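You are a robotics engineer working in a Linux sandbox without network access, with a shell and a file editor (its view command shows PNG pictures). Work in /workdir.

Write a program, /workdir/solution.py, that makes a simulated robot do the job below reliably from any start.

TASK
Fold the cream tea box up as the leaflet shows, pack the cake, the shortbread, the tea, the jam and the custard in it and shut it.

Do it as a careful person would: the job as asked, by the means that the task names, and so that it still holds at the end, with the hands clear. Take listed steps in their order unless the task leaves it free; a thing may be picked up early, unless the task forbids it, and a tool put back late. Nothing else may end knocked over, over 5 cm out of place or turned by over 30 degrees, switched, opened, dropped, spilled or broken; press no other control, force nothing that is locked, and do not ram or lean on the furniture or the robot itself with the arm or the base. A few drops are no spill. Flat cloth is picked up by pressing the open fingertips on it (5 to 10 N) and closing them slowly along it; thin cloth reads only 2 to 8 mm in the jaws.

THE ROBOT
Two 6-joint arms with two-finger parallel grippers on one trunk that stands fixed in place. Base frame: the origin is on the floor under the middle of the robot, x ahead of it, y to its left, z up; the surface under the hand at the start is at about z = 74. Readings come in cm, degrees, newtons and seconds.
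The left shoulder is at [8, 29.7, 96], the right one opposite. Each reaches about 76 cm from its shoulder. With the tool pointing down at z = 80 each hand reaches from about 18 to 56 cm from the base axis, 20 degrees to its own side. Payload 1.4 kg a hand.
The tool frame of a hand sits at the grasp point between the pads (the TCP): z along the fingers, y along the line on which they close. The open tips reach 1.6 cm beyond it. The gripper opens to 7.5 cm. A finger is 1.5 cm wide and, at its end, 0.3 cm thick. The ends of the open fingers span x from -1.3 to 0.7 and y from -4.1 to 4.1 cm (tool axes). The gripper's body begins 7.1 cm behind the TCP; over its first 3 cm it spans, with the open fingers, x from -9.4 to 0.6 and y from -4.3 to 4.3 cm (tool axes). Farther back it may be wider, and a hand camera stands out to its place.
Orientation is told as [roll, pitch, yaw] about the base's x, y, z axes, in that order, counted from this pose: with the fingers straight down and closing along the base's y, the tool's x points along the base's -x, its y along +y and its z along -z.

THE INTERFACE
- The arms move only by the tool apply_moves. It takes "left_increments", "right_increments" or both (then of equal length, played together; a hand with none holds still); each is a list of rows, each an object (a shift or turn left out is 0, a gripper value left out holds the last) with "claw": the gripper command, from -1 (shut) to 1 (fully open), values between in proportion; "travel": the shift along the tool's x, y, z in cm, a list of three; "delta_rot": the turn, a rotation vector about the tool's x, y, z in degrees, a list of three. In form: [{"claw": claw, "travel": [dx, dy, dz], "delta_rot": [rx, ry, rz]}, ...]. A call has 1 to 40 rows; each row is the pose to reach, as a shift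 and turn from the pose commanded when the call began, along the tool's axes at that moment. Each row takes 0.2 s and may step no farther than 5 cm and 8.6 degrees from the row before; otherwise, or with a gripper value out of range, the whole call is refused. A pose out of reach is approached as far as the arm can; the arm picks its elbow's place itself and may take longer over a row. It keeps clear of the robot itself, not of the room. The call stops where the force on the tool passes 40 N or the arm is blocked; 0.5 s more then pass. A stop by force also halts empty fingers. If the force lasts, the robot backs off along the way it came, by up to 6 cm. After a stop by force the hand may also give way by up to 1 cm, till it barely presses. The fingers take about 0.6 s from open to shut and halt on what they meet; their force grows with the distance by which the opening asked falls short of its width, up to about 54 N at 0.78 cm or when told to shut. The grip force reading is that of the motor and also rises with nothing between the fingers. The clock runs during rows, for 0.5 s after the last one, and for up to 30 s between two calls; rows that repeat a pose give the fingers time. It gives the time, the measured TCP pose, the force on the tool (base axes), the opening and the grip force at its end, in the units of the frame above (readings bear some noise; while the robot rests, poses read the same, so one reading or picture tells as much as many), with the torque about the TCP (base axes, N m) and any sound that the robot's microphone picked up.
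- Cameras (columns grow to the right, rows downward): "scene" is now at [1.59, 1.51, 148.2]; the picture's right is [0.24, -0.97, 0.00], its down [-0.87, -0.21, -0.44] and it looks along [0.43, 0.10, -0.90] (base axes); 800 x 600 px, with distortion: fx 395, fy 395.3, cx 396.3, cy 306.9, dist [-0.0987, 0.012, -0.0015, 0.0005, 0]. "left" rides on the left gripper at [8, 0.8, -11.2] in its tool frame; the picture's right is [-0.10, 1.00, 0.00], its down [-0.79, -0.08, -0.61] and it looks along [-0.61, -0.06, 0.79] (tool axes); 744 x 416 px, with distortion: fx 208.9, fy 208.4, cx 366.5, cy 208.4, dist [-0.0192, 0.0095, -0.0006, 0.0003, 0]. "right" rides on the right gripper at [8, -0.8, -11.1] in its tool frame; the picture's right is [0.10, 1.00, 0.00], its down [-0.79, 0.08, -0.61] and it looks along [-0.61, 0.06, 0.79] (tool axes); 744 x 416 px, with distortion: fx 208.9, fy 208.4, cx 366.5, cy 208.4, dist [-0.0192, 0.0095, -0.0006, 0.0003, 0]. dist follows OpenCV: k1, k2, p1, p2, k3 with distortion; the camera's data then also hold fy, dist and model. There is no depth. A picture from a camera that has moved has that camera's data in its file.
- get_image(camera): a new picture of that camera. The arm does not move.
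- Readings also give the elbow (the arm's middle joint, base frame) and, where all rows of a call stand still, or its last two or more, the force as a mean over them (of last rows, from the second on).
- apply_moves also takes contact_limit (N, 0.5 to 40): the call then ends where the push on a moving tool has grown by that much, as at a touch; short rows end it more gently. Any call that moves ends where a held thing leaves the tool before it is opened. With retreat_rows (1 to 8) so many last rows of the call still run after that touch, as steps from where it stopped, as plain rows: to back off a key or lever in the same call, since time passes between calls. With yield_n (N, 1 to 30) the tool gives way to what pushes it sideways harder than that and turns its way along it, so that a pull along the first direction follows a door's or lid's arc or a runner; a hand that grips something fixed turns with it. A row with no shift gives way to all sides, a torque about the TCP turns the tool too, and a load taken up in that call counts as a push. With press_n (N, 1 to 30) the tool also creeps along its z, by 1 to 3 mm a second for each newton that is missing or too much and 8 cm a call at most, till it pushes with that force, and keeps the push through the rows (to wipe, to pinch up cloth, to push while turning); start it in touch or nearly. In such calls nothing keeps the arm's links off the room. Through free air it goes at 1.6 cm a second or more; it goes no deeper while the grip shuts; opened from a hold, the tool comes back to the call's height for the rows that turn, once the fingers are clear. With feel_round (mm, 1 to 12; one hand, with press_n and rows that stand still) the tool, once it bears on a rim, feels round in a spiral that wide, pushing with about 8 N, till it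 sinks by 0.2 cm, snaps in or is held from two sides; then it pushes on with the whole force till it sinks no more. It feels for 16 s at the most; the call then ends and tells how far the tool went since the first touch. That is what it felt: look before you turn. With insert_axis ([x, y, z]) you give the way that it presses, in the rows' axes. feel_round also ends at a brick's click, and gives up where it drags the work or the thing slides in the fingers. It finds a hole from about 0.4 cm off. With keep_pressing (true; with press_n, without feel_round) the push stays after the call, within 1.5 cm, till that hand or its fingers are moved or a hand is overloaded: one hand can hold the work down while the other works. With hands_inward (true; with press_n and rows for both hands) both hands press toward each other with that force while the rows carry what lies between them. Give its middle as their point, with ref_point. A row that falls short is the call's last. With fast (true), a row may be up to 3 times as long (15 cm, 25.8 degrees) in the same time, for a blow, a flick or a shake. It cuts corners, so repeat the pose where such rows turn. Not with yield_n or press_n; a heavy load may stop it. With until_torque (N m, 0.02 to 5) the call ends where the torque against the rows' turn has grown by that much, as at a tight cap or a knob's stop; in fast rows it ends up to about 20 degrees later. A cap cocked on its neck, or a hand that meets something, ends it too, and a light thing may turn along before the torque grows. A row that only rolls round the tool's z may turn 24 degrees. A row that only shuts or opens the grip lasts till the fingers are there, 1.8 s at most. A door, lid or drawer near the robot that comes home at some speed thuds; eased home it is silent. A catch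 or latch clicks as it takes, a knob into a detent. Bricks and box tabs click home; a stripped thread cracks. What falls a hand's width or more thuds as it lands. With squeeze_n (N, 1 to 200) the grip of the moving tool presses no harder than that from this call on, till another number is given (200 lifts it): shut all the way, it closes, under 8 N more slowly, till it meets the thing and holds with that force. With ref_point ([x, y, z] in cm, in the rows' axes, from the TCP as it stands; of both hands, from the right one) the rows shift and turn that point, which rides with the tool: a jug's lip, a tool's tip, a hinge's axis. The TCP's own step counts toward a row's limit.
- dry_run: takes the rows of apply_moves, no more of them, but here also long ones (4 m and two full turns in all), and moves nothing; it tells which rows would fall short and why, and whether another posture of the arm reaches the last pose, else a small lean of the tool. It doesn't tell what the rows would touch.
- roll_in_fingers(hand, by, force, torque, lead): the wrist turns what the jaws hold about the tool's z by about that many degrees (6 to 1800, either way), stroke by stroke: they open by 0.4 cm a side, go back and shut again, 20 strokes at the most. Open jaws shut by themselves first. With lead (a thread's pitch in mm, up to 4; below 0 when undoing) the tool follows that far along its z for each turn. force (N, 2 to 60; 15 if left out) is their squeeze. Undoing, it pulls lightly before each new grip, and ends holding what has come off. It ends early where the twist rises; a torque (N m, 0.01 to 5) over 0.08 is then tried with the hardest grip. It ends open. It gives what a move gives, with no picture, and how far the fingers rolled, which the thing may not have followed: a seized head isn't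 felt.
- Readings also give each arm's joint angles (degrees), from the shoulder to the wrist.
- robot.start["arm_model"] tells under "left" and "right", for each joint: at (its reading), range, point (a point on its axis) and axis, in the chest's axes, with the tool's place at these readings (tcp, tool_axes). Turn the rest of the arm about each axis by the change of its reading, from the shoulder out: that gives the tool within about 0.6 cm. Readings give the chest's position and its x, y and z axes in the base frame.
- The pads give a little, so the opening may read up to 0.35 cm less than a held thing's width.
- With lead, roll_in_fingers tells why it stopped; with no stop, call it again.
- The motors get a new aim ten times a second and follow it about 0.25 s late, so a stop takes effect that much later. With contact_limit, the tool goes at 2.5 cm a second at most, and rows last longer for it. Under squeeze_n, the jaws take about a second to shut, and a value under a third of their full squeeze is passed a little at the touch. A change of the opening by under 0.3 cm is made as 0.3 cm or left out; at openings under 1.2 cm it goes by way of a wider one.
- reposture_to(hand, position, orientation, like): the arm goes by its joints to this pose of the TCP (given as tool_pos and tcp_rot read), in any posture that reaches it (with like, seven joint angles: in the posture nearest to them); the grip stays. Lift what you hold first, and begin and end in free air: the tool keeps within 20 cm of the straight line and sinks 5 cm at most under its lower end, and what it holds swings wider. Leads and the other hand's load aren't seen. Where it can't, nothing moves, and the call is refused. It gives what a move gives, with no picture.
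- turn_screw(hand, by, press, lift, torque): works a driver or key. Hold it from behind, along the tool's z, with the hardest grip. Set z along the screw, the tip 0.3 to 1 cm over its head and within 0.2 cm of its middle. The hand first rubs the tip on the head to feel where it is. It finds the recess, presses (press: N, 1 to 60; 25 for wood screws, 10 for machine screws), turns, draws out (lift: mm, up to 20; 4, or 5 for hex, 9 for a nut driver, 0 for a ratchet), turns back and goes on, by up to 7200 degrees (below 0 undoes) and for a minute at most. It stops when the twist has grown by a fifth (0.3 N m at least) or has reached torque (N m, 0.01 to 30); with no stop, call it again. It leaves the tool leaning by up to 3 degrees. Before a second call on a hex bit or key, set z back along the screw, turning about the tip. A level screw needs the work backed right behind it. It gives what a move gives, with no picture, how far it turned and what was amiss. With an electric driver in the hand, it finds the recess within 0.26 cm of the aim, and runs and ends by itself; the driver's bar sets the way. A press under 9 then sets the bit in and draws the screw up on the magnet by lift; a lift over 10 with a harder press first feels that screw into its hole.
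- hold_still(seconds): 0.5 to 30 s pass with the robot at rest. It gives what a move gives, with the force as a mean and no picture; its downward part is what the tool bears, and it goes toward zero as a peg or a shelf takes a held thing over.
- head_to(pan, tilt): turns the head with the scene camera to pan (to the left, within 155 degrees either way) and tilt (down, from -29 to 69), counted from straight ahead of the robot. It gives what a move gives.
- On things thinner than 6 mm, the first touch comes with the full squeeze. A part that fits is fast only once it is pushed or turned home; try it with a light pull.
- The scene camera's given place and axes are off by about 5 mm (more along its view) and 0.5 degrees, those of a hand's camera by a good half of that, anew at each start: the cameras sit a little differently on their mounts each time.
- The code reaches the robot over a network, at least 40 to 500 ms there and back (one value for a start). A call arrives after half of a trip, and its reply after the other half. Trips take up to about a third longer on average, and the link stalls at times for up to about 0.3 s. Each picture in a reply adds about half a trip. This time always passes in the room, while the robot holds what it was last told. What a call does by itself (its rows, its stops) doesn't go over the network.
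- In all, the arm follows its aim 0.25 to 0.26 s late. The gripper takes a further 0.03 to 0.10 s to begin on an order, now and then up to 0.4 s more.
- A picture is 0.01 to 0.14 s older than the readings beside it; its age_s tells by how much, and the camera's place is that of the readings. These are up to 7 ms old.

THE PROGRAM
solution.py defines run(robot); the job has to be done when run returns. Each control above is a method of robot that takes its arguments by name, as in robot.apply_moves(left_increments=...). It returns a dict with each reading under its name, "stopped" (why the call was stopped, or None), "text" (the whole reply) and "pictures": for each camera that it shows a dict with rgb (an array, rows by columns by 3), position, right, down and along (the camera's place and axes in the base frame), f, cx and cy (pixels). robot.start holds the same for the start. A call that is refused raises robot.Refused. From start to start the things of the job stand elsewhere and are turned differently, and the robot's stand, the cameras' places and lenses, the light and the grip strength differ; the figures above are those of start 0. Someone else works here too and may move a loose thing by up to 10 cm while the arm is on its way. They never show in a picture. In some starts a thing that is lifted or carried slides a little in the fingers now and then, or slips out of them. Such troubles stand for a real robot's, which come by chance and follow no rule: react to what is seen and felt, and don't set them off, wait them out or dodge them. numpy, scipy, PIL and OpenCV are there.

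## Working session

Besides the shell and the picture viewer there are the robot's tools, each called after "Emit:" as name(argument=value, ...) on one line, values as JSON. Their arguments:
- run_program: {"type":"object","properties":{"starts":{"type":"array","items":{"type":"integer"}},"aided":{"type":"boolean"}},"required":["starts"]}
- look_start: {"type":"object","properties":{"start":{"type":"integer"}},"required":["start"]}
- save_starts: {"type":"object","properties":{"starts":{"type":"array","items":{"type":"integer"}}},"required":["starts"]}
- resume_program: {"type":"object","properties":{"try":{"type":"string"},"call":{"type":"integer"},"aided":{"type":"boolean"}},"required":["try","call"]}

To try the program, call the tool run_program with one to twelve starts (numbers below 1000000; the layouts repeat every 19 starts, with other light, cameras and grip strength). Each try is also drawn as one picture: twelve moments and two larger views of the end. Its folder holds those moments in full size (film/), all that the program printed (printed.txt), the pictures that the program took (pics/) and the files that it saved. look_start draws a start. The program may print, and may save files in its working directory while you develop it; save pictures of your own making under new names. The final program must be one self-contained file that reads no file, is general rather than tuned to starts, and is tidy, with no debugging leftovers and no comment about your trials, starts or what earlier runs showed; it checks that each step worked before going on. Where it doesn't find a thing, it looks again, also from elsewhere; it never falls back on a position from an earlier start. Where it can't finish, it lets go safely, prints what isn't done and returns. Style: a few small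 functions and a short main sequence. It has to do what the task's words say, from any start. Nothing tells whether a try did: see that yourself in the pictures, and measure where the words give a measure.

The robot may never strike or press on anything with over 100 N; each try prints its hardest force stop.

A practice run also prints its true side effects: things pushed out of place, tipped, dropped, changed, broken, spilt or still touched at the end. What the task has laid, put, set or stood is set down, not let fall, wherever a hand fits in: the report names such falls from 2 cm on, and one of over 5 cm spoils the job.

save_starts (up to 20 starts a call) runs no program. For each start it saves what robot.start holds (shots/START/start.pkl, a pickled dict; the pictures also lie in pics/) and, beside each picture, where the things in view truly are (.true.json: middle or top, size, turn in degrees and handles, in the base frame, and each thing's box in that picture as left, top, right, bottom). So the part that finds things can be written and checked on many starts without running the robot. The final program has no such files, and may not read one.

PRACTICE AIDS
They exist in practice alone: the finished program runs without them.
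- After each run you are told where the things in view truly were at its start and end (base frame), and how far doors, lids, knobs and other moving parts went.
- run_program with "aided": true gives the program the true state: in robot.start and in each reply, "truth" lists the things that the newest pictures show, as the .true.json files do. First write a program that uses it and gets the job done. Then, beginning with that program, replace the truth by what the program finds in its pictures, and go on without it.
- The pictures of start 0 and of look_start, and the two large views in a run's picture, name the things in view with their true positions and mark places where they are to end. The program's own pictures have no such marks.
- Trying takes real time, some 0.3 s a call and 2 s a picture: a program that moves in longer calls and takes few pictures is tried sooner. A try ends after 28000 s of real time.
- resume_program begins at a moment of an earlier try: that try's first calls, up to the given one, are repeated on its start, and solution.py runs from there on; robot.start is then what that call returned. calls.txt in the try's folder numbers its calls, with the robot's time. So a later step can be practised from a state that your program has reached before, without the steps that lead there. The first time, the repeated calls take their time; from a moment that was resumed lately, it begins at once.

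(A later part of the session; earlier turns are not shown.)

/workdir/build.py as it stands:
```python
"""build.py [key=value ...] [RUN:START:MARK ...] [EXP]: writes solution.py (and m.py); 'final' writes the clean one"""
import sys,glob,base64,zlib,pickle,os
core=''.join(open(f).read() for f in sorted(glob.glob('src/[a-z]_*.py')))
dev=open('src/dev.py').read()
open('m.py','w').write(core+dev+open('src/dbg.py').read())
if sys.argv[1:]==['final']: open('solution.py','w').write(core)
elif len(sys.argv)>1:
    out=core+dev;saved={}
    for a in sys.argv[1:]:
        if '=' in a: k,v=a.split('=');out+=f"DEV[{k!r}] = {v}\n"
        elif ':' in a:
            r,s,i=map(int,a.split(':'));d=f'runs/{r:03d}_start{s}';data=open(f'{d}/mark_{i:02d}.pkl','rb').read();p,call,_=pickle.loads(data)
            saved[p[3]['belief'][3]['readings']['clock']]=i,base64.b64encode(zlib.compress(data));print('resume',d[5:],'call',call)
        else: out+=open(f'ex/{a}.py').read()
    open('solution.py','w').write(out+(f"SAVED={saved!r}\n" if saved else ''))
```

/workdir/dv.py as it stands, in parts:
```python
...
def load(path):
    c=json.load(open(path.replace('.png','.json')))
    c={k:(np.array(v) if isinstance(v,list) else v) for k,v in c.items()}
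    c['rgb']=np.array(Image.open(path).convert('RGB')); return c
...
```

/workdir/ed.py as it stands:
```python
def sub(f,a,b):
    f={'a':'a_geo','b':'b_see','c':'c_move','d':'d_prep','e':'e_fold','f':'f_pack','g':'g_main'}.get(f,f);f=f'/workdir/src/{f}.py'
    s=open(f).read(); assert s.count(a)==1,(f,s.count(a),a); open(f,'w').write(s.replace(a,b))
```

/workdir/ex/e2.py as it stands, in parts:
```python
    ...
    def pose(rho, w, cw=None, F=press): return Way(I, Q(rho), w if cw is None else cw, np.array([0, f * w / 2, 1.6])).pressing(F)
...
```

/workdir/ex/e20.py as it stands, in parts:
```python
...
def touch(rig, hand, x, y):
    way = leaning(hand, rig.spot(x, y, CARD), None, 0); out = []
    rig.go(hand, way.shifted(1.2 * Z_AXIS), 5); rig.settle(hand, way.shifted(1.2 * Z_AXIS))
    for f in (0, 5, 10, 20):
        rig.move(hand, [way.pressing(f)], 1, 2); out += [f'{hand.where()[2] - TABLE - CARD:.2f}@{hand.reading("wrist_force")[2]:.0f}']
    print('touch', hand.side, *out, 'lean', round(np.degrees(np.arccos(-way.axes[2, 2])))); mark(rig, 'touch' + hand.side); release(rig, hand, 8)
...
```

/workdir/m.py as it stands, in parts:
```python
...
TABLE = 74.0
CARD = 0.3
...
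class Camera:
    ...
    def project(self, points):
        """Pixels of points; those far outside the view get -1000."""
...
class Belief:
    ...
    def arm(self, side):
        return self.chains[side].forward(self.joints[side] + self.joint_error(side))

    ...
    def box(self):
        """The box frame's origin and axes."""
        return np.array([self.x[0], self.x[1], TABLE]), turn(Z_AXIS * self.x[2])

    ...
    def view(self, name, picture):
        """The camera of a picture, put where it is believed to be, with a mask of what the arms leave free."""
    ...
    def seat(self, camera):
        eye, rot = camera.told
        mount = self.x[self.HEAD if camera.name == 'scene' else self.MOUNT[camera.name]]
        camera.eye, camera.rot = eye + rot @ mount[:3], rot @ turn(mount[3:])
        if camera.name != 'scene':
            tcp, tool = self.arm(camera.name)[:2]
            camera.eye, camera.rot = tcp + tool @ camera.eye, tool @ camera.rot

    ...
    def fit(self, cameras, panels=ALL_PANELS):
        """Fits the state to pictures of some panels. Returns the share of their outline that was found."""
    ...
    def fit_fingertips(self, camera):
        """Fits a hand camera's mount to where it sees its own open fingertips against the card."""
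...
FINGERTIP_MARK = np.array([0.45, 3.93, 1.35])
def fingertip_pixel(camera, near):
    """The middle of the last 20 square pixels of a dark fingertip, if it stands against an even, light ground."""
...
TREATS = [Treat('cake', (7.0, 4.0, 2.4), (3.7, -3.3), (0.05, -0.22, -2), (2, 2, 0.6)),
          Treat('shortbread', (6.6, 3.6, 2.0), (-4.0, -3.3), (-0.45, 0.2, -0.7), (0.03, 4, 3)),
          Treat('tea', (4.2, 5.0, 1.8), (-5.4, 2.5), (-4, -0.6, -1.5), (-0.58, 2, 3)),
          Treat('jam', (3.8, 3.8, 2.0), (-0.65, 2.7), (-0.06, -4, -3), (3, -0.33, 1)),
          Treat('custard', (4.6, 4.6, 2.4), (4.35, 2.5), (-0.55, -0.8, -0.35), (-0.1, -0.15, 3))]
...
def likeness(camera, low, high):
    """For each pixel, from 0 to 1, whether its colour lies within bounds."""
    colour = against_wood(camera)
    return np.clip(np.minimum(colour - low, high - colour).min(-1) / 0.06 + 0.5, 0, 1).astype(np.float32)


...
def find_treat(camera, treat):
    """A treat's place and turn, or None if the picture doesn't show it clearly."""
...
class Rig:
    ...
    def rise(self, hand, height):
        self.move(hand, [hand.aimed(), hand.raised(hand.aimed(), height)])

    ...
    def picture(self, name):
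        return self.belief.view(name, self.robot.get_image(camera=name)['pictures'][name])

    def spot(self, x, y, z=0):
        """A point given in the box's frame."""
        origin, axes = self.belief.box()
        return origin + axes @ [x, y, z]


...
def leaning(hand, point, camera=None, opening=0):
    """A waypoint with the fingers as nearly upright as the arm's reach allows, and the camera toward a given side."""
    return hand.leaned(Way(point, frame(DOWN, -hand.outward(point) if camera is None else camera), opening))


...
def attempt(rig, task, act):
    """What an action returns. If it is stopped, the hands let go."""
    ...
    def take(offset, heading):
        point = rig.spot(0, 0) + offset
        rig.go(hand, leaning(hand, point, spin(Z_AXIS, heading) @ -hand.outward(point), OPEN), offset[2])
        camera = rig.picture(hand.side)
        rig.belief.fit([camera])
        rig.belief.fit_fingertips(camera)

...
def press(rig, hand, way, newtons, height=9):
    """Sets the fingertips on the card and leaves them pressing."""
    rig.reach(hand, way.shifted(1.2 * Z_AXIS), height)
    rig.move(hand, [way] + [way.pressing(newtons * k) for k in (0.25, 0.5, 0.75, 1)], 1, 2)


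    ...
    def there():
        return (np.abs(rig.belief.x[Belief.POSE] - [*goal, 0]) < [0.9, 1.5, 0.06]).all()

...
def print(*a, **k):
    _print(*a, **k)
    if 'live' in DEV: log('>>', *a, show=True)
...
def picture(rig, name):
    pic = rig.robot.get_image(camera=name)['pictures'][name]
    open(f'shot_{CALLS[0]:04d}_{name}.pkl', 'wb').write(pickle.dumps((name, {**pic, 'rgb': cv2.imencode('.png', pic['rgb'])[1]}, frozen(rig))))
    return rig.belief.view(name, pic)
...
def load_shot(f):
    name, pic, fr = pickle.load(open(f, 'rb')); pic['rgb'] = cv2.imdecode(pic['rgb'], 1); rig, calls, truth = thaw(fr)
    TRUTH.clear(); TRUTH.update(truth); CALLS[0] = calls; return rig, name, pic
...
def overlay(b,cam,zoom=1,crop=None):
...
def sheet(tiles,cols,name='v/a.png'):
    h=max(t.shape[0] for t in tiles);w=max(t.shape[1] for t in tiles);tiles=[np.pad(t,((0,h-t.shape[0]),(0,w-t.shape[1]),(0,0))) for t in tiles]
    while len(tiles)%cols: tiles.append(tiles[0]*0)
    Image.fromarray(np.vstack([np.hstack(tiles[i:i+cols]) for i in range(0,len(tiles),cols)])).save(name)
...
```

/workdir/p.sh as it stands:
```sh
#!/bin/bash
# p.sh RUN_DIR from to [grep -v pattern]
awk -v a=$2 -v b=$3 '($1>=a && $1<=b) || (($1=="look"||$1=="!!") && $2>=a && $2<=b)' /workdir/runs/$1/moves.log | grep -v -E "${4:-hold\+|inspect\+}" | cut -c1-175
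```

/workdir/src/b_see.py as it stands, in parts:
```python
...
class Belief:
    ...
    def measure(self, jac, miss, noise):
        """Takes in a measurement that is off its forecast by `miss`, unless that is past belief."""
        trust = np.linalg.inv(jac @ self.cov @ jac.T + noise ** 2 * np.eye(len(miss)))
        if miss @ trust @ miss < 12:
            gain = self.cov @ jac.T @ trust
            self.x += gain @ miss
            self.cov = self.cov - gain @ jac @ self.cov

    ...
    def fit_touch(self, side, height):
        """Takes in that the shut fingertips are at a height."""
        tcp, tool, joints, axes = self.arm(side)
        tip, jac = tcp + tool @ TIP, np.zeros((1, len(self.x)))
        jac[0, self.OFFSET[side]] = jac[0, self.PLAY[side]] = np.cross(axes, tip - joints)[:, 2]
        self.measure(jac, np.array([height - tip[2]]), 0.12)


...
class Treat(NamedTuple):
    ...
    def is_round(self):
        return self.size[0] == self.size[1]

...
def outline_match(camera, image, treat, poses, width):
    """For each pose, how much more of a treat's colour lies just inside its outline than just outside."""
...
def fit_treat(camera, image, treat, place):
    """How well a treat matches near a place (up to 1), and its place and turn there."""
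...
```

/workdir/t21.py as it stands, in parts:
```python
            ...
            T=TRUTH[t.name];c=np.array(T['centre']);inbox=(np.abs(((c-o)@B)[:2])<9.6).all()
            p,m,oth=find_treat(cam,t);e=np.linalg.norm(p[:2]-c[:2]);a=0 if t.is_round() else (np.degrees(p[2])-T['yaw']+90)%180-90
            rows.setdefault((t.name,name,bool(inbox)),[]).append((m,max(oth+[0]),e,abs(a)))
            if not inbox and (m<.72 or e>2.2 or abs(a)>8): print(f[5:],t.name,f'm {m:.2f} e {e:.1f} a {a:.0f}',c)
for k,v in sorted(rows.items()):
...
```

```bash
cd /workdir; export OMP_NUM_THREADS=1; cat ov.py t15.py; ls runs/075_start23 | grep shot_ | head -30 | tr '\n' ' '; ./p.sh 075_start23 135 163 'zzz' | grep -E 'feel' | cut -c1-120
```

```text
"""ov.py RUN START mode calls...: draws looks; mode raw / true / fit"""
from m import *
from m import _look
import sys
d=f'runs/{int(sys.argv[1]):03d}_start{sys.argv[2]}';mode=sys.argv[3];tiles=[]
for c in sys.argv[4:]:
    rig,names,guesses,pics=load_look(f'{d}/look_{int(c):04d}.pkl');b=rig.belief
    cams=[b.view(n,p) for n,p in pics]
    if mode!='fit': truthful(rig);b.loosen(Belief.POSE,[.3,.3,.01]);b.fit(cams)
    else:
        it=iter(cams);rig.picture=lambda n:next(it);print(redo(rig,names,guesses),*compare(rig,names))
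    for cam in cams:
        z=3 if cam.name=='scene' else 1
        im=overlay(b,cam,z) if mode!='raw' else cv2.resize(cam.rgb,None,fx=z,fy=z,interpolation=cv2.INTER_CUBIC)
        if z>1: u,v=(cam.project(rig.spot(0,0,2))*z).astype(int);im=im[v-208:v+208,u-260:u+260]
        tiles.append(im)
    tiles[-2:]=[np.hstack(tiles[-2:])]
sheet(tiles,1)
from m import *
from m import _look
import sys
d=f'runs/{int(sys.argv[1]):03d}_start{sys.argv[2]}'
for c in sys.argv[3:]:
    rig,names,guesses,pics=load_look(f'{d}/look_{int(c):04d}.pkl');b=rig.belief
    if names==FRONT: guesses=FRONT_SHAPES
    it=iter(pics);rig.picture=lambda n:b.view(*next(it));redo(rig,names,guesses);m=np.array(b.merits)
    print(c,[tang(n) for n in names],*[f'{np.round(guesses[i])}:{m[i]:.0f}' for i in (np.argsort(-m)[:8] if len(names)>1 else range(len(m)))])
shot_0008_scene.pkl shot_0010_right.pkl shot_0012_right.pkl shot_0014_right.pkl shot_0016_right.pkl shot_0019_left.pkl shot_0021_left.pkl shot_0023_left.pkl shot_0025_scene.pkl shot_0029_left.pkl shot_0042_scene.pkl shot_0048_left.pkl shot_0063_scene.pkl shot_0067_left.pkl shot_0083_scene.pkl shot_0110_scene.pkl shot_0111_right.pkl shot_0129_scene.pkl shot_0130_right.pkl shot_0132_right.pkl shot_0134_right.pkl shot_0136_right.pkl shot_0138_right.pkl shot_0152_left.pkl shot_0154_left.pkl shot_0156_left.pkl shot_0162_scene.pkl shot_0163_left.pkl shot_0178_scene.pkl shot_0179_left.pkl 140 feel+2 r aim [-0. -20. 1.5] tips [0.7 -20. 1.5] F [-2. -1. 0.] w 0.0 40.9 |
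141 feel+2 r aim [-0. -20. 1.5] tips [0.4 -20. 1.5] F [2. -1. -0.] w 0.0 40.7 |
142 feel+2 r aim [-0. -20. 1.5] tips [-0.1 -20. 1.6] F [3. 0. -2.] w 0.0 41.1 |
143 feel+2 r aim [-0. -20. 0.3] tips [-0.4 -20. 0.1] F [-0. -0. 12.] w 0.0 41.3 |
144 feel+4 r aim [-0. -20. 5.] tips [0.7 -20. 5.3] F [0. -0. -2.] w 0.0 40.7 |
146 feel+2 r aim [-0. -3. 1.5] tips [0.1 -3.2 1.2] F [3. 2. -1.] w 0.0 40.8 |
147 feel+2 r aim [-0. -3. 1.5] tips [0.2 -3. 1.6] F [1. -0. -3.] w 0.0 40.8 |
148 feel+2 r aim [-0. -3. 0.3] tips [0. -3.1 0.3] F [0. 0. 15.] w 0.0 40.8 |
149 feel+4 r aim [-0. -3. 5.] tips [0.9 -2.6 5.3] F [0. -1. -1.] w 0.0 40.6 |
158 feel+2 l aim [0. 11. 1.5] tips [1. 12. 1.5] [-1.5 9.5 1.5] F [-4. 4. 0.] w 3.57 0.0 |
159 feel+2 l aim [0. 11. 1.5] tips [0.7 11.6 1.6] [-0.7 10.1 1.6] F [-4. 2. 0.] w 2.07 0.1 |
160 feel+2 l aim [0. 11. 0.3] tips [-0.6 11.5 -1.4] F [-1. -1. 6.] w 0.0 0.2 |
161 feel+4 l aim [0. 10.9 5.] tips [0.5 10.6 5.1] F [1. -1. -2.] w 0.0 0.0 |
```

```bash
cd /workdir; export OMP_NUM_THREADS=1; cat > t22.py <<'E'
"""t22.py RUN_DIR calls: calibration shots, fitted, with overlay"""
from m import *
import sys
tiles=[]
for c in sys.argv[2:]:
    f=glob.glob(f'runs/{sys.argv[1]}/shot_{int(c):04d}_*.pkl')[0];rig,name,pic=load_shot(f);b=rig.belief;cam=b.view(name,pic)
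    z0=b.arm(name)[0].copy();sh=b.fit([cam]);z1=b.arm(name)[0].copy();m0=b.x[b.MOUNT[name]].copy();b.fit_fingertips(cam)
    tcp,tool=b.arm(name)[:2];told=np.array(b.readings[name+'_tool_pos'])
    print(c,'share %.2f'%sh,'tcp-told before',z0-told,'fit',z1-told,'tips',tcp-told,'mount',m0[:3],b.x[b.MOUNT[name]][:3],np.degrees(b.x[b.MOUNT[name]][3:]),'off',np.degrees(b.x[b.OFFSET[name]]))
    im=overlay(b,cam)
    for s in (1,-1): cv2.circle(im,tuple(cam.project(tcp+tool@(FINGERTIP_MARK*[1,s,1])).round().astype(int)),2,(0,255,255),-1)
    tiles.append(im)
sheet(tiles,2)
E
python3 t22.py 075_start23 19 21 23 152 154 156
```

```text
19 share 0.64 tcp-told before [-0.03 -0.02 -0.03] fit [-0.24  1.16 -0.69] tips [-0.42  1.48 -1.08] mount [0.15 0.15 0.34] [0.04 0.89 0.39] [-0.19 -0.01 -0.12] off [-1.99  1.25  1.23  0.76 -0.62  0.78]
21 share 0.94 tcp-told before [-0.41  1.54 -1.05] fit [-0.13  0.92 -1.39] tips [-0.13  0.92 -1.39] mount [-0.06  0.77  0.25] [-0.06  0.77  0.25] [-0.53  0.31  0.1 ] off [-2.07  2.69 -0.42  1.42 -1.29  0.57]
23 share 0.29 tcp-told before [-0.09  1.45 -1.53] fit [ 0.14  1.35 -1.55] tips [ 0.14  1.35 -1.55] mount [-0.05  0.79  0.17] [-0.05  0.79  0.17] [-0.46  0.37  0.14] off [-2.12  2.75 -0.43  1.11 -1.22  0.68]
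152 share 0.97 tcp-told before [ 0.29  1.86 -2.06] fit [ 0.8   2.58 -1.9 ] tips [ 0.8   2.58 -1.9 ] mount [ 0.06  0.78 -0.19] [ 0.06  0.78 -0.19] [-0.44  0.22 -0.03] off [-2.62  2.85 -0.2   1.04 -0.57  0.51]
154 share 0.84 tcp-told before [ 0.74  1.81 -1.83] fit [ 0.57  1.69 -2.05] tips [ 0.57  1.69 -2.05] mount [ 0.03  0.79 -0.27] [ 0.03  0.79 -0.27] [-0.43  0.35  0.1 ] off [-2.66  3.12 -0.42  1.16 -0.84  0.53]
156 share 0.98 tcp-told before [ 0.89  1.95 -2.18] fit [ 0.88  2.46 -2.2 ] tips [ 0.88  2.46 -2.2 ] mount [ 0.03  0.78 -0.37] [ 0.03  0.78 -0.37] [-0.46  0.4   0.12] off [-2.72  3.28 -0.49  1.27 -0.83  0.51]
```

View /workdir/v/a.png

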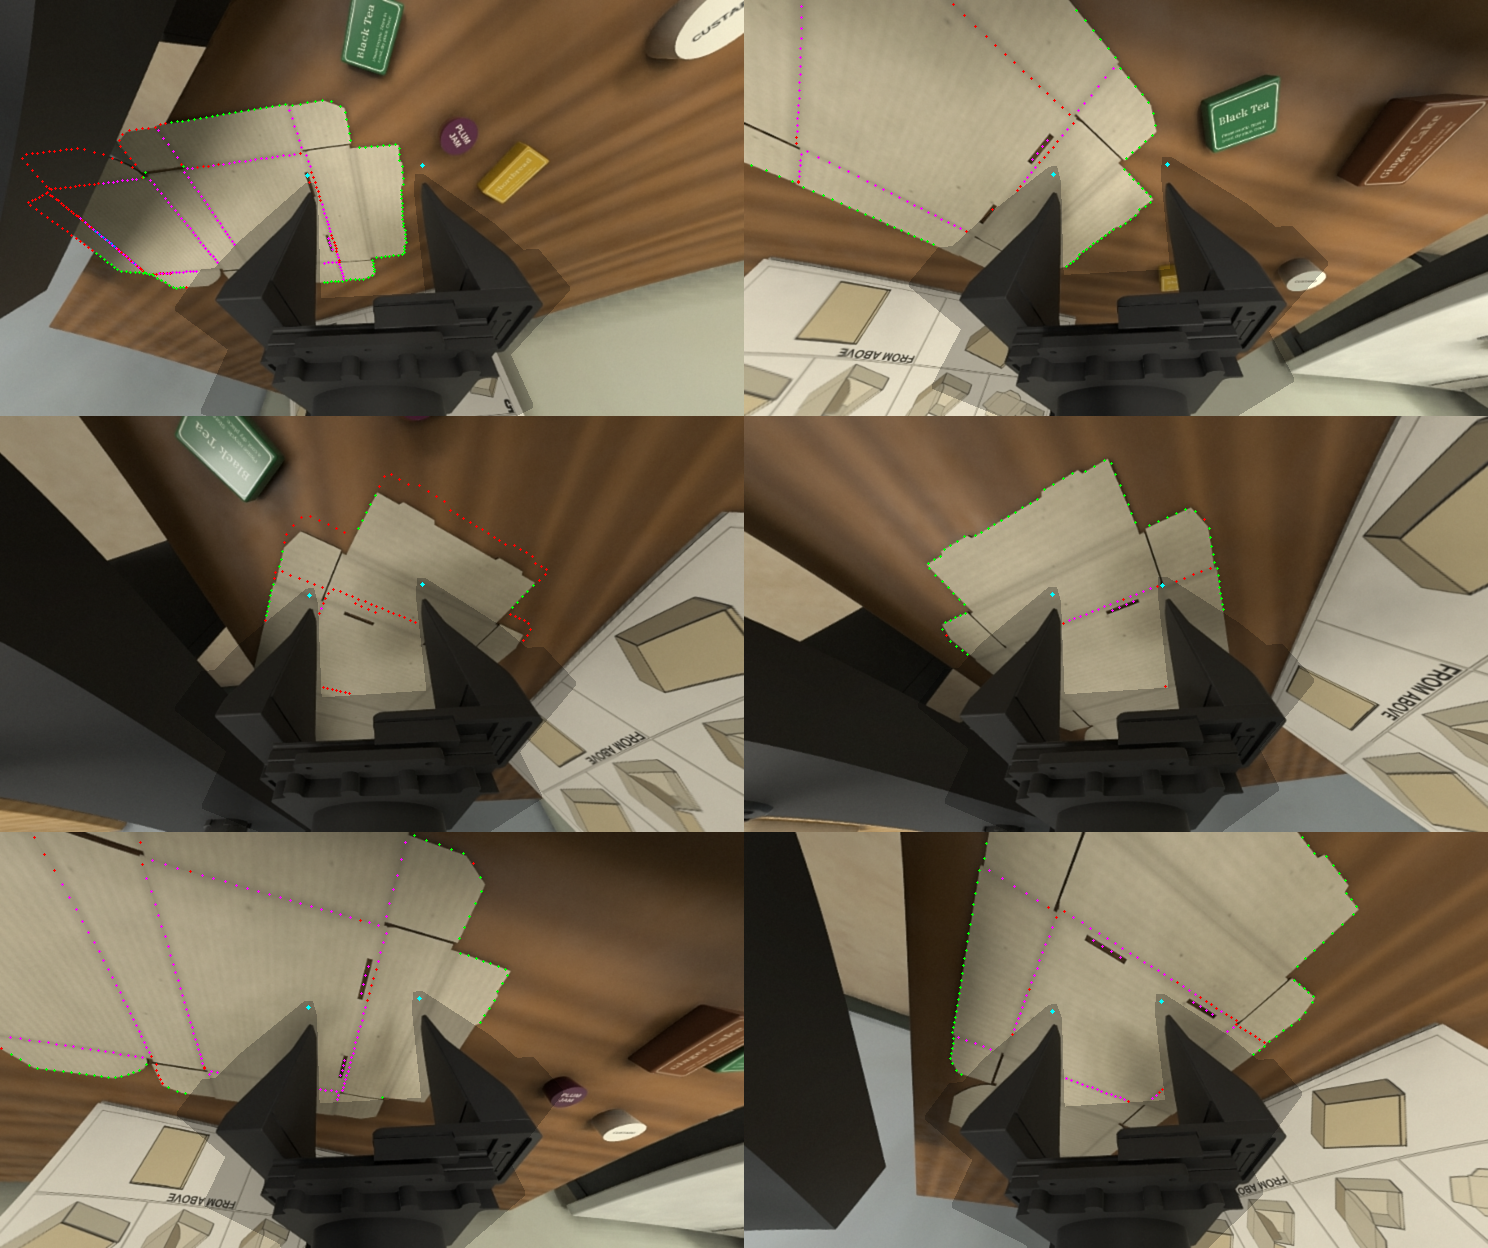

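```bash
cd /workdir; export OMP_NUM_THREADS=1; cat > t23.py <<'E'
"""t23.py GLOB: fingertip pixels per calibration picture against those of the composite"""
from m import *
import sys
for d in sorted(glob.glob('runs/'+sys.argv[1])):
    marks=[pickle.load(open(f'{d}/mark_{i:02d}.pkl','rb'))[1] if glob.glob(f'{d}/mark_{i:02d}.pkl') else None for i in range(1,15)]
    if marks[4] is None: continue
    out=[]
    for side,spans in (('right',[(1,2),(6,7)]),('left',[(3,4),(10,11)])):
      for a,b_ in spans:
        if marks[b_] is None: continue
        cams=[];shares=[]
        for f in sorted(glob.glob(f'{d}/shot_*_{side}.pkl')):
            if marks[a]<int(f.split('shot_')[1][:4])<=marks[b_]:
                rig,name,pic=load_shot(f);b=rig.belief;cam=b.view(name,pic);cams.append(cam);shares.append(b.fit([cam]))
        tcp,tool=b.arm(side)[:2];b.x[b.MOUNT[side]]=0;b.seat(cam);o=side[0]+' %.2f'%min(shares)
        for s in (1,-1):
            uv=cam.project(tcp+tool@(FINGERTIP_MARK*[1,s,1]));each=[fingertip_pixel(c,uv) for c in cams]
            class C: smooth=np.max([c.smooth for c in cams],0)
            p=fingertip_pixel(C,uv)
            o+=' -' if p is None else ' (%.0f,%.0f)%s'%(*(p-uv),''.join('.' if e is None else str(min(9,int(2*np.linalg.norm(e-p)))) for e in each))
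        out.append(o)
    print(d[5:].replace('_start',':'),' | '.join(out))
E
(python3 t23.py '072_*' > v/o1.txt &  python3 t23.py '075_*' > v/o2.txt; wait); cat v/o1.txt v/o2.txt
```

```text
072:0 r 0.74 (-1,-2)0000 (3,-1)00.0 | l 0.90 - (-9,-2)000
072:1 r 0.82 (-0,-0)0000 (-5,-0)0000 | r 0.89 (-1,-0)0002 (-5,-1)9000 | l 0.90 (0,-1)7.1 (-1,-1).00 | l 0.83 (2,-2).00 (2,-2)000
072:10 r 0.76 (-3,3)0000 (-1,4)0000 | r 0.63 (-3,4)0000 (-0,4)9000 | l 0.90 - (-0,1)090 | l 0.50 (-7,2).00 (-2,1)000
072:2 r 0.79 (-9,1)0090 (-6,1)9000 | r 0.74 (-7,1)0001 (-4,0)9000 | l 0.90 (0,-1)..0 (3,-1)000 | l 0.56 (-0,-1).00 (2,-1)000
072:3 r 0.75 (0,-7)0000 (1,-7)00.0 | r 0.82 (1,-6)0000 (3,-7)9090 | l 0.88 - (2,-0)090 | l 0.89 (0,0)000 (1,-0)000
072:4 r 0.36 (-2,-2)0000 (-6,-2)0000 | l 0.64 (-1,-1)..0 (-4,-1).0.
072:5 r 0.77 (-2,-3)0000 (-3,-3).090 | r 0.62 (-3,-3)0000 (-3,-3).0.0 | l 0.75 (3,1)..0 (7,-0)0.0 | l 0.38 (4,1).00 (8,0)000
072:7 r 0.78 (-1,-1)0000 (-3,-1)2000 | r 0.61 (-0,1)0000 (-1,0)90.0 | l 0.86 (2,1)..0 (2,1)000 | l 0.47 (-0,2).00 (-0,1)000
075:11 r 0.78 (-1,1)00.0 (-3,2)9900 | r 0.88 (-1,1)0000 (-3,2)9090 | l 0.89 (6,-1)..0 (5,-1).0. | l 0.85 (4,-2).00 (4,-2)000
075:19 r 0.73 (-2,-3)0000 (-1,-3)00.0 | l 0.92 (-2,3)... (-1,2)000
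075:20 r 0.77 (-2,-0)0000 (0,-0)0000 | l 0.90 (2,-2)0.0 (1,-2).00
075:22 r 0.72 (0,0)0000 (4,0)00.0 | r 0.85 (0,1)0000 (4,0)9010 | l 0.87 - (-1,0)090 | l 0.85 (3,-1).00 (-1,-1)000
075:23 r 0.51 (-2,2)0000 (-0,3)0000 | r 0.88 (-1,1)0000 (1,1)90.0 | l 0.29 - (-0,2).0. | l 0.84 (4,4).00 (1,4)000
075:26 r 0.89 (-6,1)9000 (-5,2)9004 | r 0.66 (-6,3)0000 (-4,2)9090 | l 0.87 (-3,-3)..0 (-3,-3)000 | l 0.44 (-3,-4).00 (-2,-4)000
075:6 r 0.83 (4,-2)0000 (-1,-3)9000 | r 0.88 (3,-1)0000 (-1,-3)90.0 | l 0.90 (-0,2)..0 (-3,1).00 | l 0.84 (1,1).00 (-1,1)000
075:8 r 0.56 (5,0)0000 (7,1)0000 | r 0.88 (4,1)0000 (6,1)0090 | l 0.64 (1,1)..0 (3,1)000 | l 0.88 (2,-1).00 (4,-1)000
```

```bash
cd /workdir; export OMP_NUM_THREADS=1; cat > t24.py <<'E'
"""t24.py: the calibration fits with the lowest share"""
from m import *
import sys
res=[]
for d in sys.argv[1:]:
    d='runs/'+d
    marks=[pickle.load(open(f'{d}/mark_{i:02d}.pkl','rb'))[1] if glob.glob(f'{d}/mark_{i:02d}.pkl') else None for i in range(1,15)]
    worst=None
    for side,spans in (('right',[(1,2),(6,7)]),('left',[(3,4),(10,11)])):
      for a,b_ in spans:
        if marks[b_] is None: continue
        for k,f in enumerate(f for f in sorted(glob.glob(f'{d}/shot_*_{side}.pkl')) if marks[a]<int(f.split('shot_')[1][:4])<=marks[b_]):
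                rig,name,pic=load_shot(f);b=rig.belief;cam=b.view(name,pic);s=b.fit([cam])
                if worst is None or s<worst[0]: worst=s,f,k,overlay(b,cam)
    print(*worst[:3]);res.append(cv2.resize(worst[3],(620,347)))
sheet(res,2)
E
python3 t24.py 072_start4 072_start5 072_start7 075_start26 075_start8 072_start10
```

```text
0.36363636363636365 runs/072_start4/shot_0012_right.pkl 1
0.37777777777777777 runs/072_start5/shot_0153_left.pkl 2
0.4666666666666667 runs/072_start7/shot_0126_left.pkl 2
0.4444444444444444 runs/075_start26/shot_0132_left.pkl 2
0.5625 runs/075_start8/shot_0012_right.pkl 1
0.5 runs/072_start10/shot_0176_left.pkl 2
```

View /workdir/v/a.png

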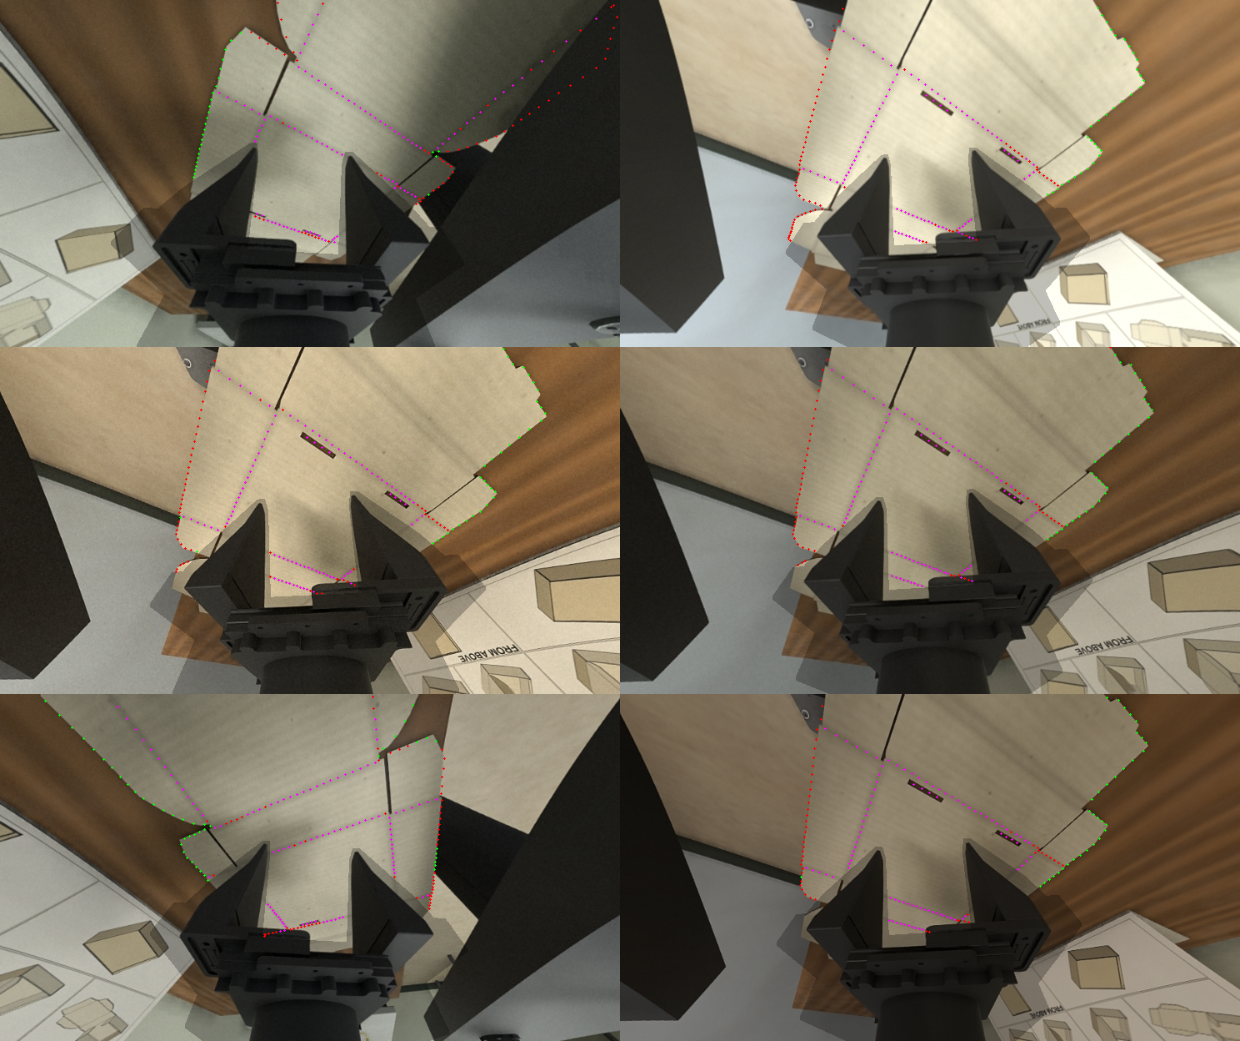

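```bash
cd /workdir; export OMP_NUM_THREADS=1; python3 - <<'E'
from ed import sub
sub('b','''    def measure(self, jac, miss, noise):
        """Takes in a measurement that is off its forecast by `miss`, unless that is past belief."""
        trust = np.linalg.inv(jac @ self.cov @ jac.T + noise ** 2 * np.eye(len(miss)))
        if miss @ trust @ miss < 12:
''','''    def measure(self, jac, miss, noise, doubt=np.inf):
        """Takes in a measurement that is off its forecast by `miss`, unless that is over `doubt` standard deviations."""
        trust = np.linalg.inv(jac @ self.cov @ jac.T + noise ** 2 * np.eye(len(miss)))
        if miss @ trust @ miss < doubt ** 2:
''')
sub('b','''    def fit_fingertips(self, camera):
        """Fits a hand camera's mount to where it sees its own open fingertips against the card."""
        tcp, tool = self.arm(camera.name)[:2]
''','''    def fit_fingertips(self, cameras):
        """Fits a hand camera's mount to where it sees its own open fingertips: what is dark in all its pictures."""
        camera, lightest = cameras[-1], np.max([camera.smooth[..., 1] for camera in cameras], 0)
        tcp, tool = self.arm(camera.name)[:2]
''')
sub('b','seen = fingertip_pixel(camera, uv)','seen = fingertip_pixel(lightest, uv)')
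sub('b','self.measure(jac, seen - uv, 0.8)','self.measure(jac, seen - uv, 0.5, 4)')
sub('b','def fingertip_pixel(camera, near):','def fingertip_pixel(image, near):')
sub('b','camera.smooth[v - 18:v + 19, u - 20:u + 21, 1]','image[v - 18:v + 19, u - 20:u + 21]')
sub('b','''        """Takes in that the shut fingertips are at a height."""''','''        """Takes in that the shut fingertips are at a height. Returns how far off that they were believed to be."""''')
sub('b','''        self.measure(jac, np.array([height - tip[2]]), 0.12)
''','''        self.measure(jac, np.array([height - tip[2]]), 0.12)
        return abs(height - tip[2])
''')
sub('d','''        camera = rig.picture(hand.side)
        rig.belief.fit([camera])
        rig.belief.fit_fingertips(camera)

    for view in views:
        attempt(rig, 'look at the blank', lambda: take(view[:3], view[3]))
''','''        cameras.append(rig.picture(hand.side))
        rig.belief.fit(cameras[-1:])

    cameras = []
    for view in views:
        attempt(rig, 'look at the blank', lambda: take(view[:3], view[3]))
    if len(cameras) > 1:
        rig.belief.fit_fingertips(cameras)
''')
sub('d','''    press(rig, hand, leaning(hand, rig.spot(x, y, CARD)), 10, 5)
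    rig.belief.fit_touch(hand.side, TABLE + CARD - 0.12)
    rig.rise(hand, 5)
''','''    def touch():
        press(rig, hand, leaning(hand, rig.spot(x, y, CARD)), 10, 5)
        miss = rig.belief.fit_touch(hand.side, TABLE + CARD - 0.12)
        rig.rise(hand, 5)
        return miss < 0.4

    for _ in range(4):
        if attempt(rig, 'feel the blank', touch):
            break
''')
sub('b','''    pose, steps = np.r_[place, np.pi / 2], np.linspace(-1, 1, 11)
    for reach, swing in ((2.4, 1.5), (0.6, 0.25), (0.2, 0.08)):''','''    steps = np.linspace(-1, 1, 11)
    for reach, swing in ((2.4, 0.7), (0.6, 0.2), (0.2, 0.06)):''')
sub('b','def fit_treat(camera, image, treat, place):\n    """How well a treat matches near a place (up to 1), and its place and turn there."""','def fit_treat(camera, image, treat, pose):\n    """How well a treat matches near a place and turn (up to 1), and the best place and turn there."""')
sub('b','''    return outline_match(camera, image, treat, pose[None], 0.7)[0], pose''','''    return max(outline_match(camera, image, treat, pose[None], width)[0] for width in (0.4, 0.7, 1.1)), pose''')
sub('b','''        fits.append(fit_treat(camera, image, treat, place))
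''','''        fits += [fit_treat(camera, image, treat, np.r_[place, yaw]) for yaw in (0, np.pi / 2)[treat.is_round():]]
''')
E
sed -i "s/a=0 if t.is_round() else (np.degrees(p\[2\])-T\['yaw'\]+90)%180-90/a=0 if t.is_round() else (np.degrees(p[2])-T['yaw']+90*(t.name!='tea'))%180-90/; s/if not inbox and (m<.72 or e>2.2 or abs(a)>8): print/if not inbox and (m<.72 or e>2.6 or abs(a)>15) and (n:=globals().get('n',0)+1)<12: print/" t21.py
sed -i "s/^        rig,name,pic=load_shot(f)$/        if 'scene' in f and int(f.split('shot_')[1][:4])%2: continue\n        rig,name,pic=load_shot(f)/" t21.py
python3 build.py; (python3 t21.py '072_*' > v/o1.txt &  python3 t21.py '075_*' > v/o2.txt; wait); cat v/o1.txt v/o2.txt; cat t17.py
```

```text
('cake', 'left', False) 7 match min/med 0.78 0.99 rival max 0.19 err max 1.7 ang 11
('cake', 'scene', False) 28 match min/med 0.84 0.94 rival max 0.31 err max 1.5 ang 7
('custard', 'left', False) 8 match min/med 0.82 1.00 rival max 0.61 err max 1.4 ang 0
('custard', 'scene', False) 28 match min/med 0.78 1.00 rival max 0.70 err max 1.8 ang 0
('jam', 'left', False) 11 match min/med 0.75 1.00 rival max 0.00 err max 1.5 ang 0
('jam', 'scene', False) 28 match min/med 0.99 1.00 rival max 0.00 err max 1.7 ang 0
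('shortbread', 'left', False) 7 match min/med 1.00 1.00 rival max 0.01 err max 1.5 ang 3
('shortbread', 'scene', False) 28 match min/med 0.99 1.00 rival max 0.03 err max 1.6 ang 7
('tea', 'left', False) 9 match min/med 0.99 1.00 rival max 0.04 err max 1.6 ang 2
('tea', 'scene', False) 28 match min/med 0.90 0.97 rival max 0.03 err max 1.4 ang 13
075_start20/shot_0090_left.pkl cake m 0.70 e 1.4 a 1 [52.2 -2.5 75.2]
075_start20/shot_0104_left.pkl cake m 0.70 e 1.5 a 1 [52.2 -2.5 75.2]
075_start20/shot_0129_left.pkl cake m 0.70 e 1.4 a -0 [52.2 -2.5 75.2]
075_start20/shot_0137_left.pkl cake m 0.71 e 1.4 a -0 [52.2 -2.5 75.2]
075_start20/shot_0145_left.pkl cake m 0.71 e 1.4 a 1 [52.2 -2.5 75.2]
075_start20/shot_0157_left.pkl cake m 0.70 e 1.3 a 1 [52.2 -2.5 75.2]
075_start20/shot_0165_left.pkl cake m 0.71 e 1.0 a 2 [52.2 -2.5 75.2]
075_start20/shot_0173_left.pkl cake m 0.68 e 1.3 a 1 [52.2 -2.5 75.2]
075_start20/shot_0180_left.pkl cake m 0.68 e 1.4 a 1 [52.2 -2.5 75.2]
075_start20/shot_0192_left.pkl cake m 0.70 e 1.3 a 2 [52.2 -2.5 75.2]
075_start20/shot_0199_left.pkl cake m 0.69 e 1.4 a 1 [52.2 -2.5 75.2]
('cake', 'left', False) 32 match min/med 0.34 0.71 rival max 0.25 err max 3.6 ang 79
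('cake', 'scene', False) 55 match min/med 0.80 0.91 rival max 0.37 err max 2.1 ang 8
('custard', 'left', False) 32 match min/med 0.57 1.00 rival max 0.57 err max 34.9 ang 0
('custard', 'scene', False) 55 match min/med 0.76 1.00 rival max 0.72 err max 1.9 ang 0
('jam', 'left', False) 11 match min/med 1.00 1.00 rival max 0.00 err max 1.5 ang 0
('jam', 'scene', False) 55 match min/med 0.99 1.00 rival max 0.01 err max 2.2 ang 0
('shortbread', 'left', False) 8 match min/med 1.00 1.00 rival max 0.02 err max 1.5 ang 3
('shortbread', 'scene', False) 55 match min/med 1.00 1.00 rival max 0.03 err max 2.4 ang 7
('tea', 'left', False) 11 match min/med 0.99 1.00 rival max 0.06 err max 1.6 ang 2
('tea', 'scene', False) 55 match min/med 0.84 0.99 rival max 0.04 err max 1.4 ang 24
import sys,glob
from m import *
fs=[f for c in sys.argv[2:] for f in glob.glob(f'runs/{sys.argv[1]}/shot_{int(c):04d}_*.pkl')]
ims=[]
for f in fs:
    rig,name,pic=load_shot(f); cam=rig.belief.view(name,pic); o,B=rig.belief.box(); im=cam.rgb.copy()
    for t in TREATS:
        image=likeness(cam,t.low,t.high); m,p=fit_treat(cam,image,t,rig.spot(*t.berth)[:2]); q=find_treat(cam,t)
        print(name,t.name,round(m,2),((np.r_[p[:2],TABLE]-o)@B)[:2],round(np.degrees(p[2])),'| found',None if q is None else ((np.r_[q[:2],TABLE]-o)@B)[:2])
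    if name=='scene':
        u,v=cam.project(rig.spot(0,0,2)).astype(int); im=cv2.resize(im[max(v-104,0):v+104,u-124:u+124],(496,416))
    ims.append(im)
cv2.imwrite('v/a.png',np.hstack(ims)[...,::-1])
```

```bash
cd /workdir; export OMP_NUM_THREADS=1; cat > t25.py <<'E'
from m import *
tiles=[]
rig,name,pic=load_shot('runs/075_start20/shot_0173_left.pkl');cam=rig.belief.view(name,pic);t=TREATS[0]
im=likeness(cam,t.low,t.high);l=int(np.clip(0.3 * cam.lens[0, 0] / (cam.eye[2] - TABLE), 1, 3)) * 2 + 1;print(l,cam.eye)
im=cv2.morphologyEx(im,cv2.MORPH_CLOSE,np.ones((l,l)));p=find_treat(cam,t);u,v=cam.project(np.r_[p[:2],TABLE+1]).astype(int)
for x in (cam.rgb,np.repeat((im*255).astype(np.uint8)[...,None],3,2)): tiles.append(cv2.resize(x[v-60:v+60,u-60:u+60],(360,360)))
for d in ('075_start22','075_start6','075_start8','075_start11','075_start26'):
    c=pickle.load(open(f'runs/{d}/mark_42.pkl','rb'))[1]
    for f in glob.glob(f'runs/{d}/shot_{c-1:04d}_*')+glob.glob(f'runs/{d}/shot_{c:04d}_*'):
        rig,name,pic=load_shot(f);cam=rig.belief.view(name,pic);o,B=rig.belief.box()
        print(d,name,*[f'{t.name[:3]} {m:.2f} {(((np.r_[p[:2],TABLE]-o)@B)[:2]-t.berth).round(1)}' for t in TREATS for m,p in [fit_treat(cam,likeness(cam,t.low,t.high),t,np.r_[rig.spot(*t.berth)[:2],0])]])
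        u,v=cam.project(rig.spot(0,0,2)).astype(int);r=70 if name=='scene' else 170
        tiles.append(cv2.resize(np.pad(cam.rgb,((r,r),(r,r),(0,0)))[v:v+2*r,u:u+2*r],(360,360)))
sheet(tiles,4)
E
python3 t25.py
```

```text
7 [41.46  2.81 87.12]
075_start22 scene cak 0.80 [ 0.4 -0.1] sho 0.98 [ 0.6 -0. ] tea 0.98 [0.4 0.1] jam 1.00 [0.3 0. ] cus 0.41 [-0.2 -1.5]
075_start22 left cak 0.61 [-0.1 -0. ] sho 0.69 [ 0.4 -0.4] tea 0.57 [ 0.2 -0.3] jam 1.00 [-0.1 -0.1] cus 0.47 [-0.7 -1.6]
075_start6 scene cak 0.61 [ 0.5 -0.1] sho 0.98 [0.4 0.2] tea 0.85 [ 0.2 -0.1] jam 1.00 [0.7 0.3] cus 0.50 [-0.7 -1.9]
075_start6 left cak 0.56 [ 0.6 -0.1] sho 0.75 [0.2 0.1] tea 0.59 [ 0.4 -0.2] jam 1.00 [0.1 0. ] cus 0.45 [-0.9 -1.5]
075_start8 scene cak 0.75 [0.2 0.3] sho 1.00 [0.6 0. ] tea 0.94 [0.4 0. ] jam 1.00 [0.2 0.1] cus 0.44 [-0.3 -1.3]
075_start8 left cak 0.63 [-0.1  0.2] sho 0.83 [0.7 0. ] tea 0.63 [0.4 0.1] jam 1.00 [-0.2 -0.1] cus 0.41 [-0.6 -1.5]
075_start11 scene cak 0.86 [ 0.2 -0. ] sho 0.99 [ 0.6 -0.1] tea 0.97 [ 0.4 -0.1] jam 1.00 [ 0.8 -0.1] cus 0.47 [-0.3 -2. ]
075_start11 left cak 0.45 [0.4 0.1] sho 0.72 [ 0.3 -0.4] tea 0.61 [ 0.4 -0.1] jam 1.00 [ 0.1 -0.2] cus 0.38 [-0.3 -1.3]
075_start26 scene cak 0.74 [ 0.3 -0. ] sho 0.99 [ 0.6 -0.1] tea 0.90 [ 0.2 -0.1] jam 1.00 [0.2 0. ] cus 0.49 [-0.8 -2. ]
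075_start26 left cak 0.78 [-0.2 -0.2] sho 0.75 [ 0.5 -0.1] tea 0.61 [ 0.4 -0.1] jam 1.00 [-0.1 -0.1] cus 0.43 [-1.  -1.6]
```

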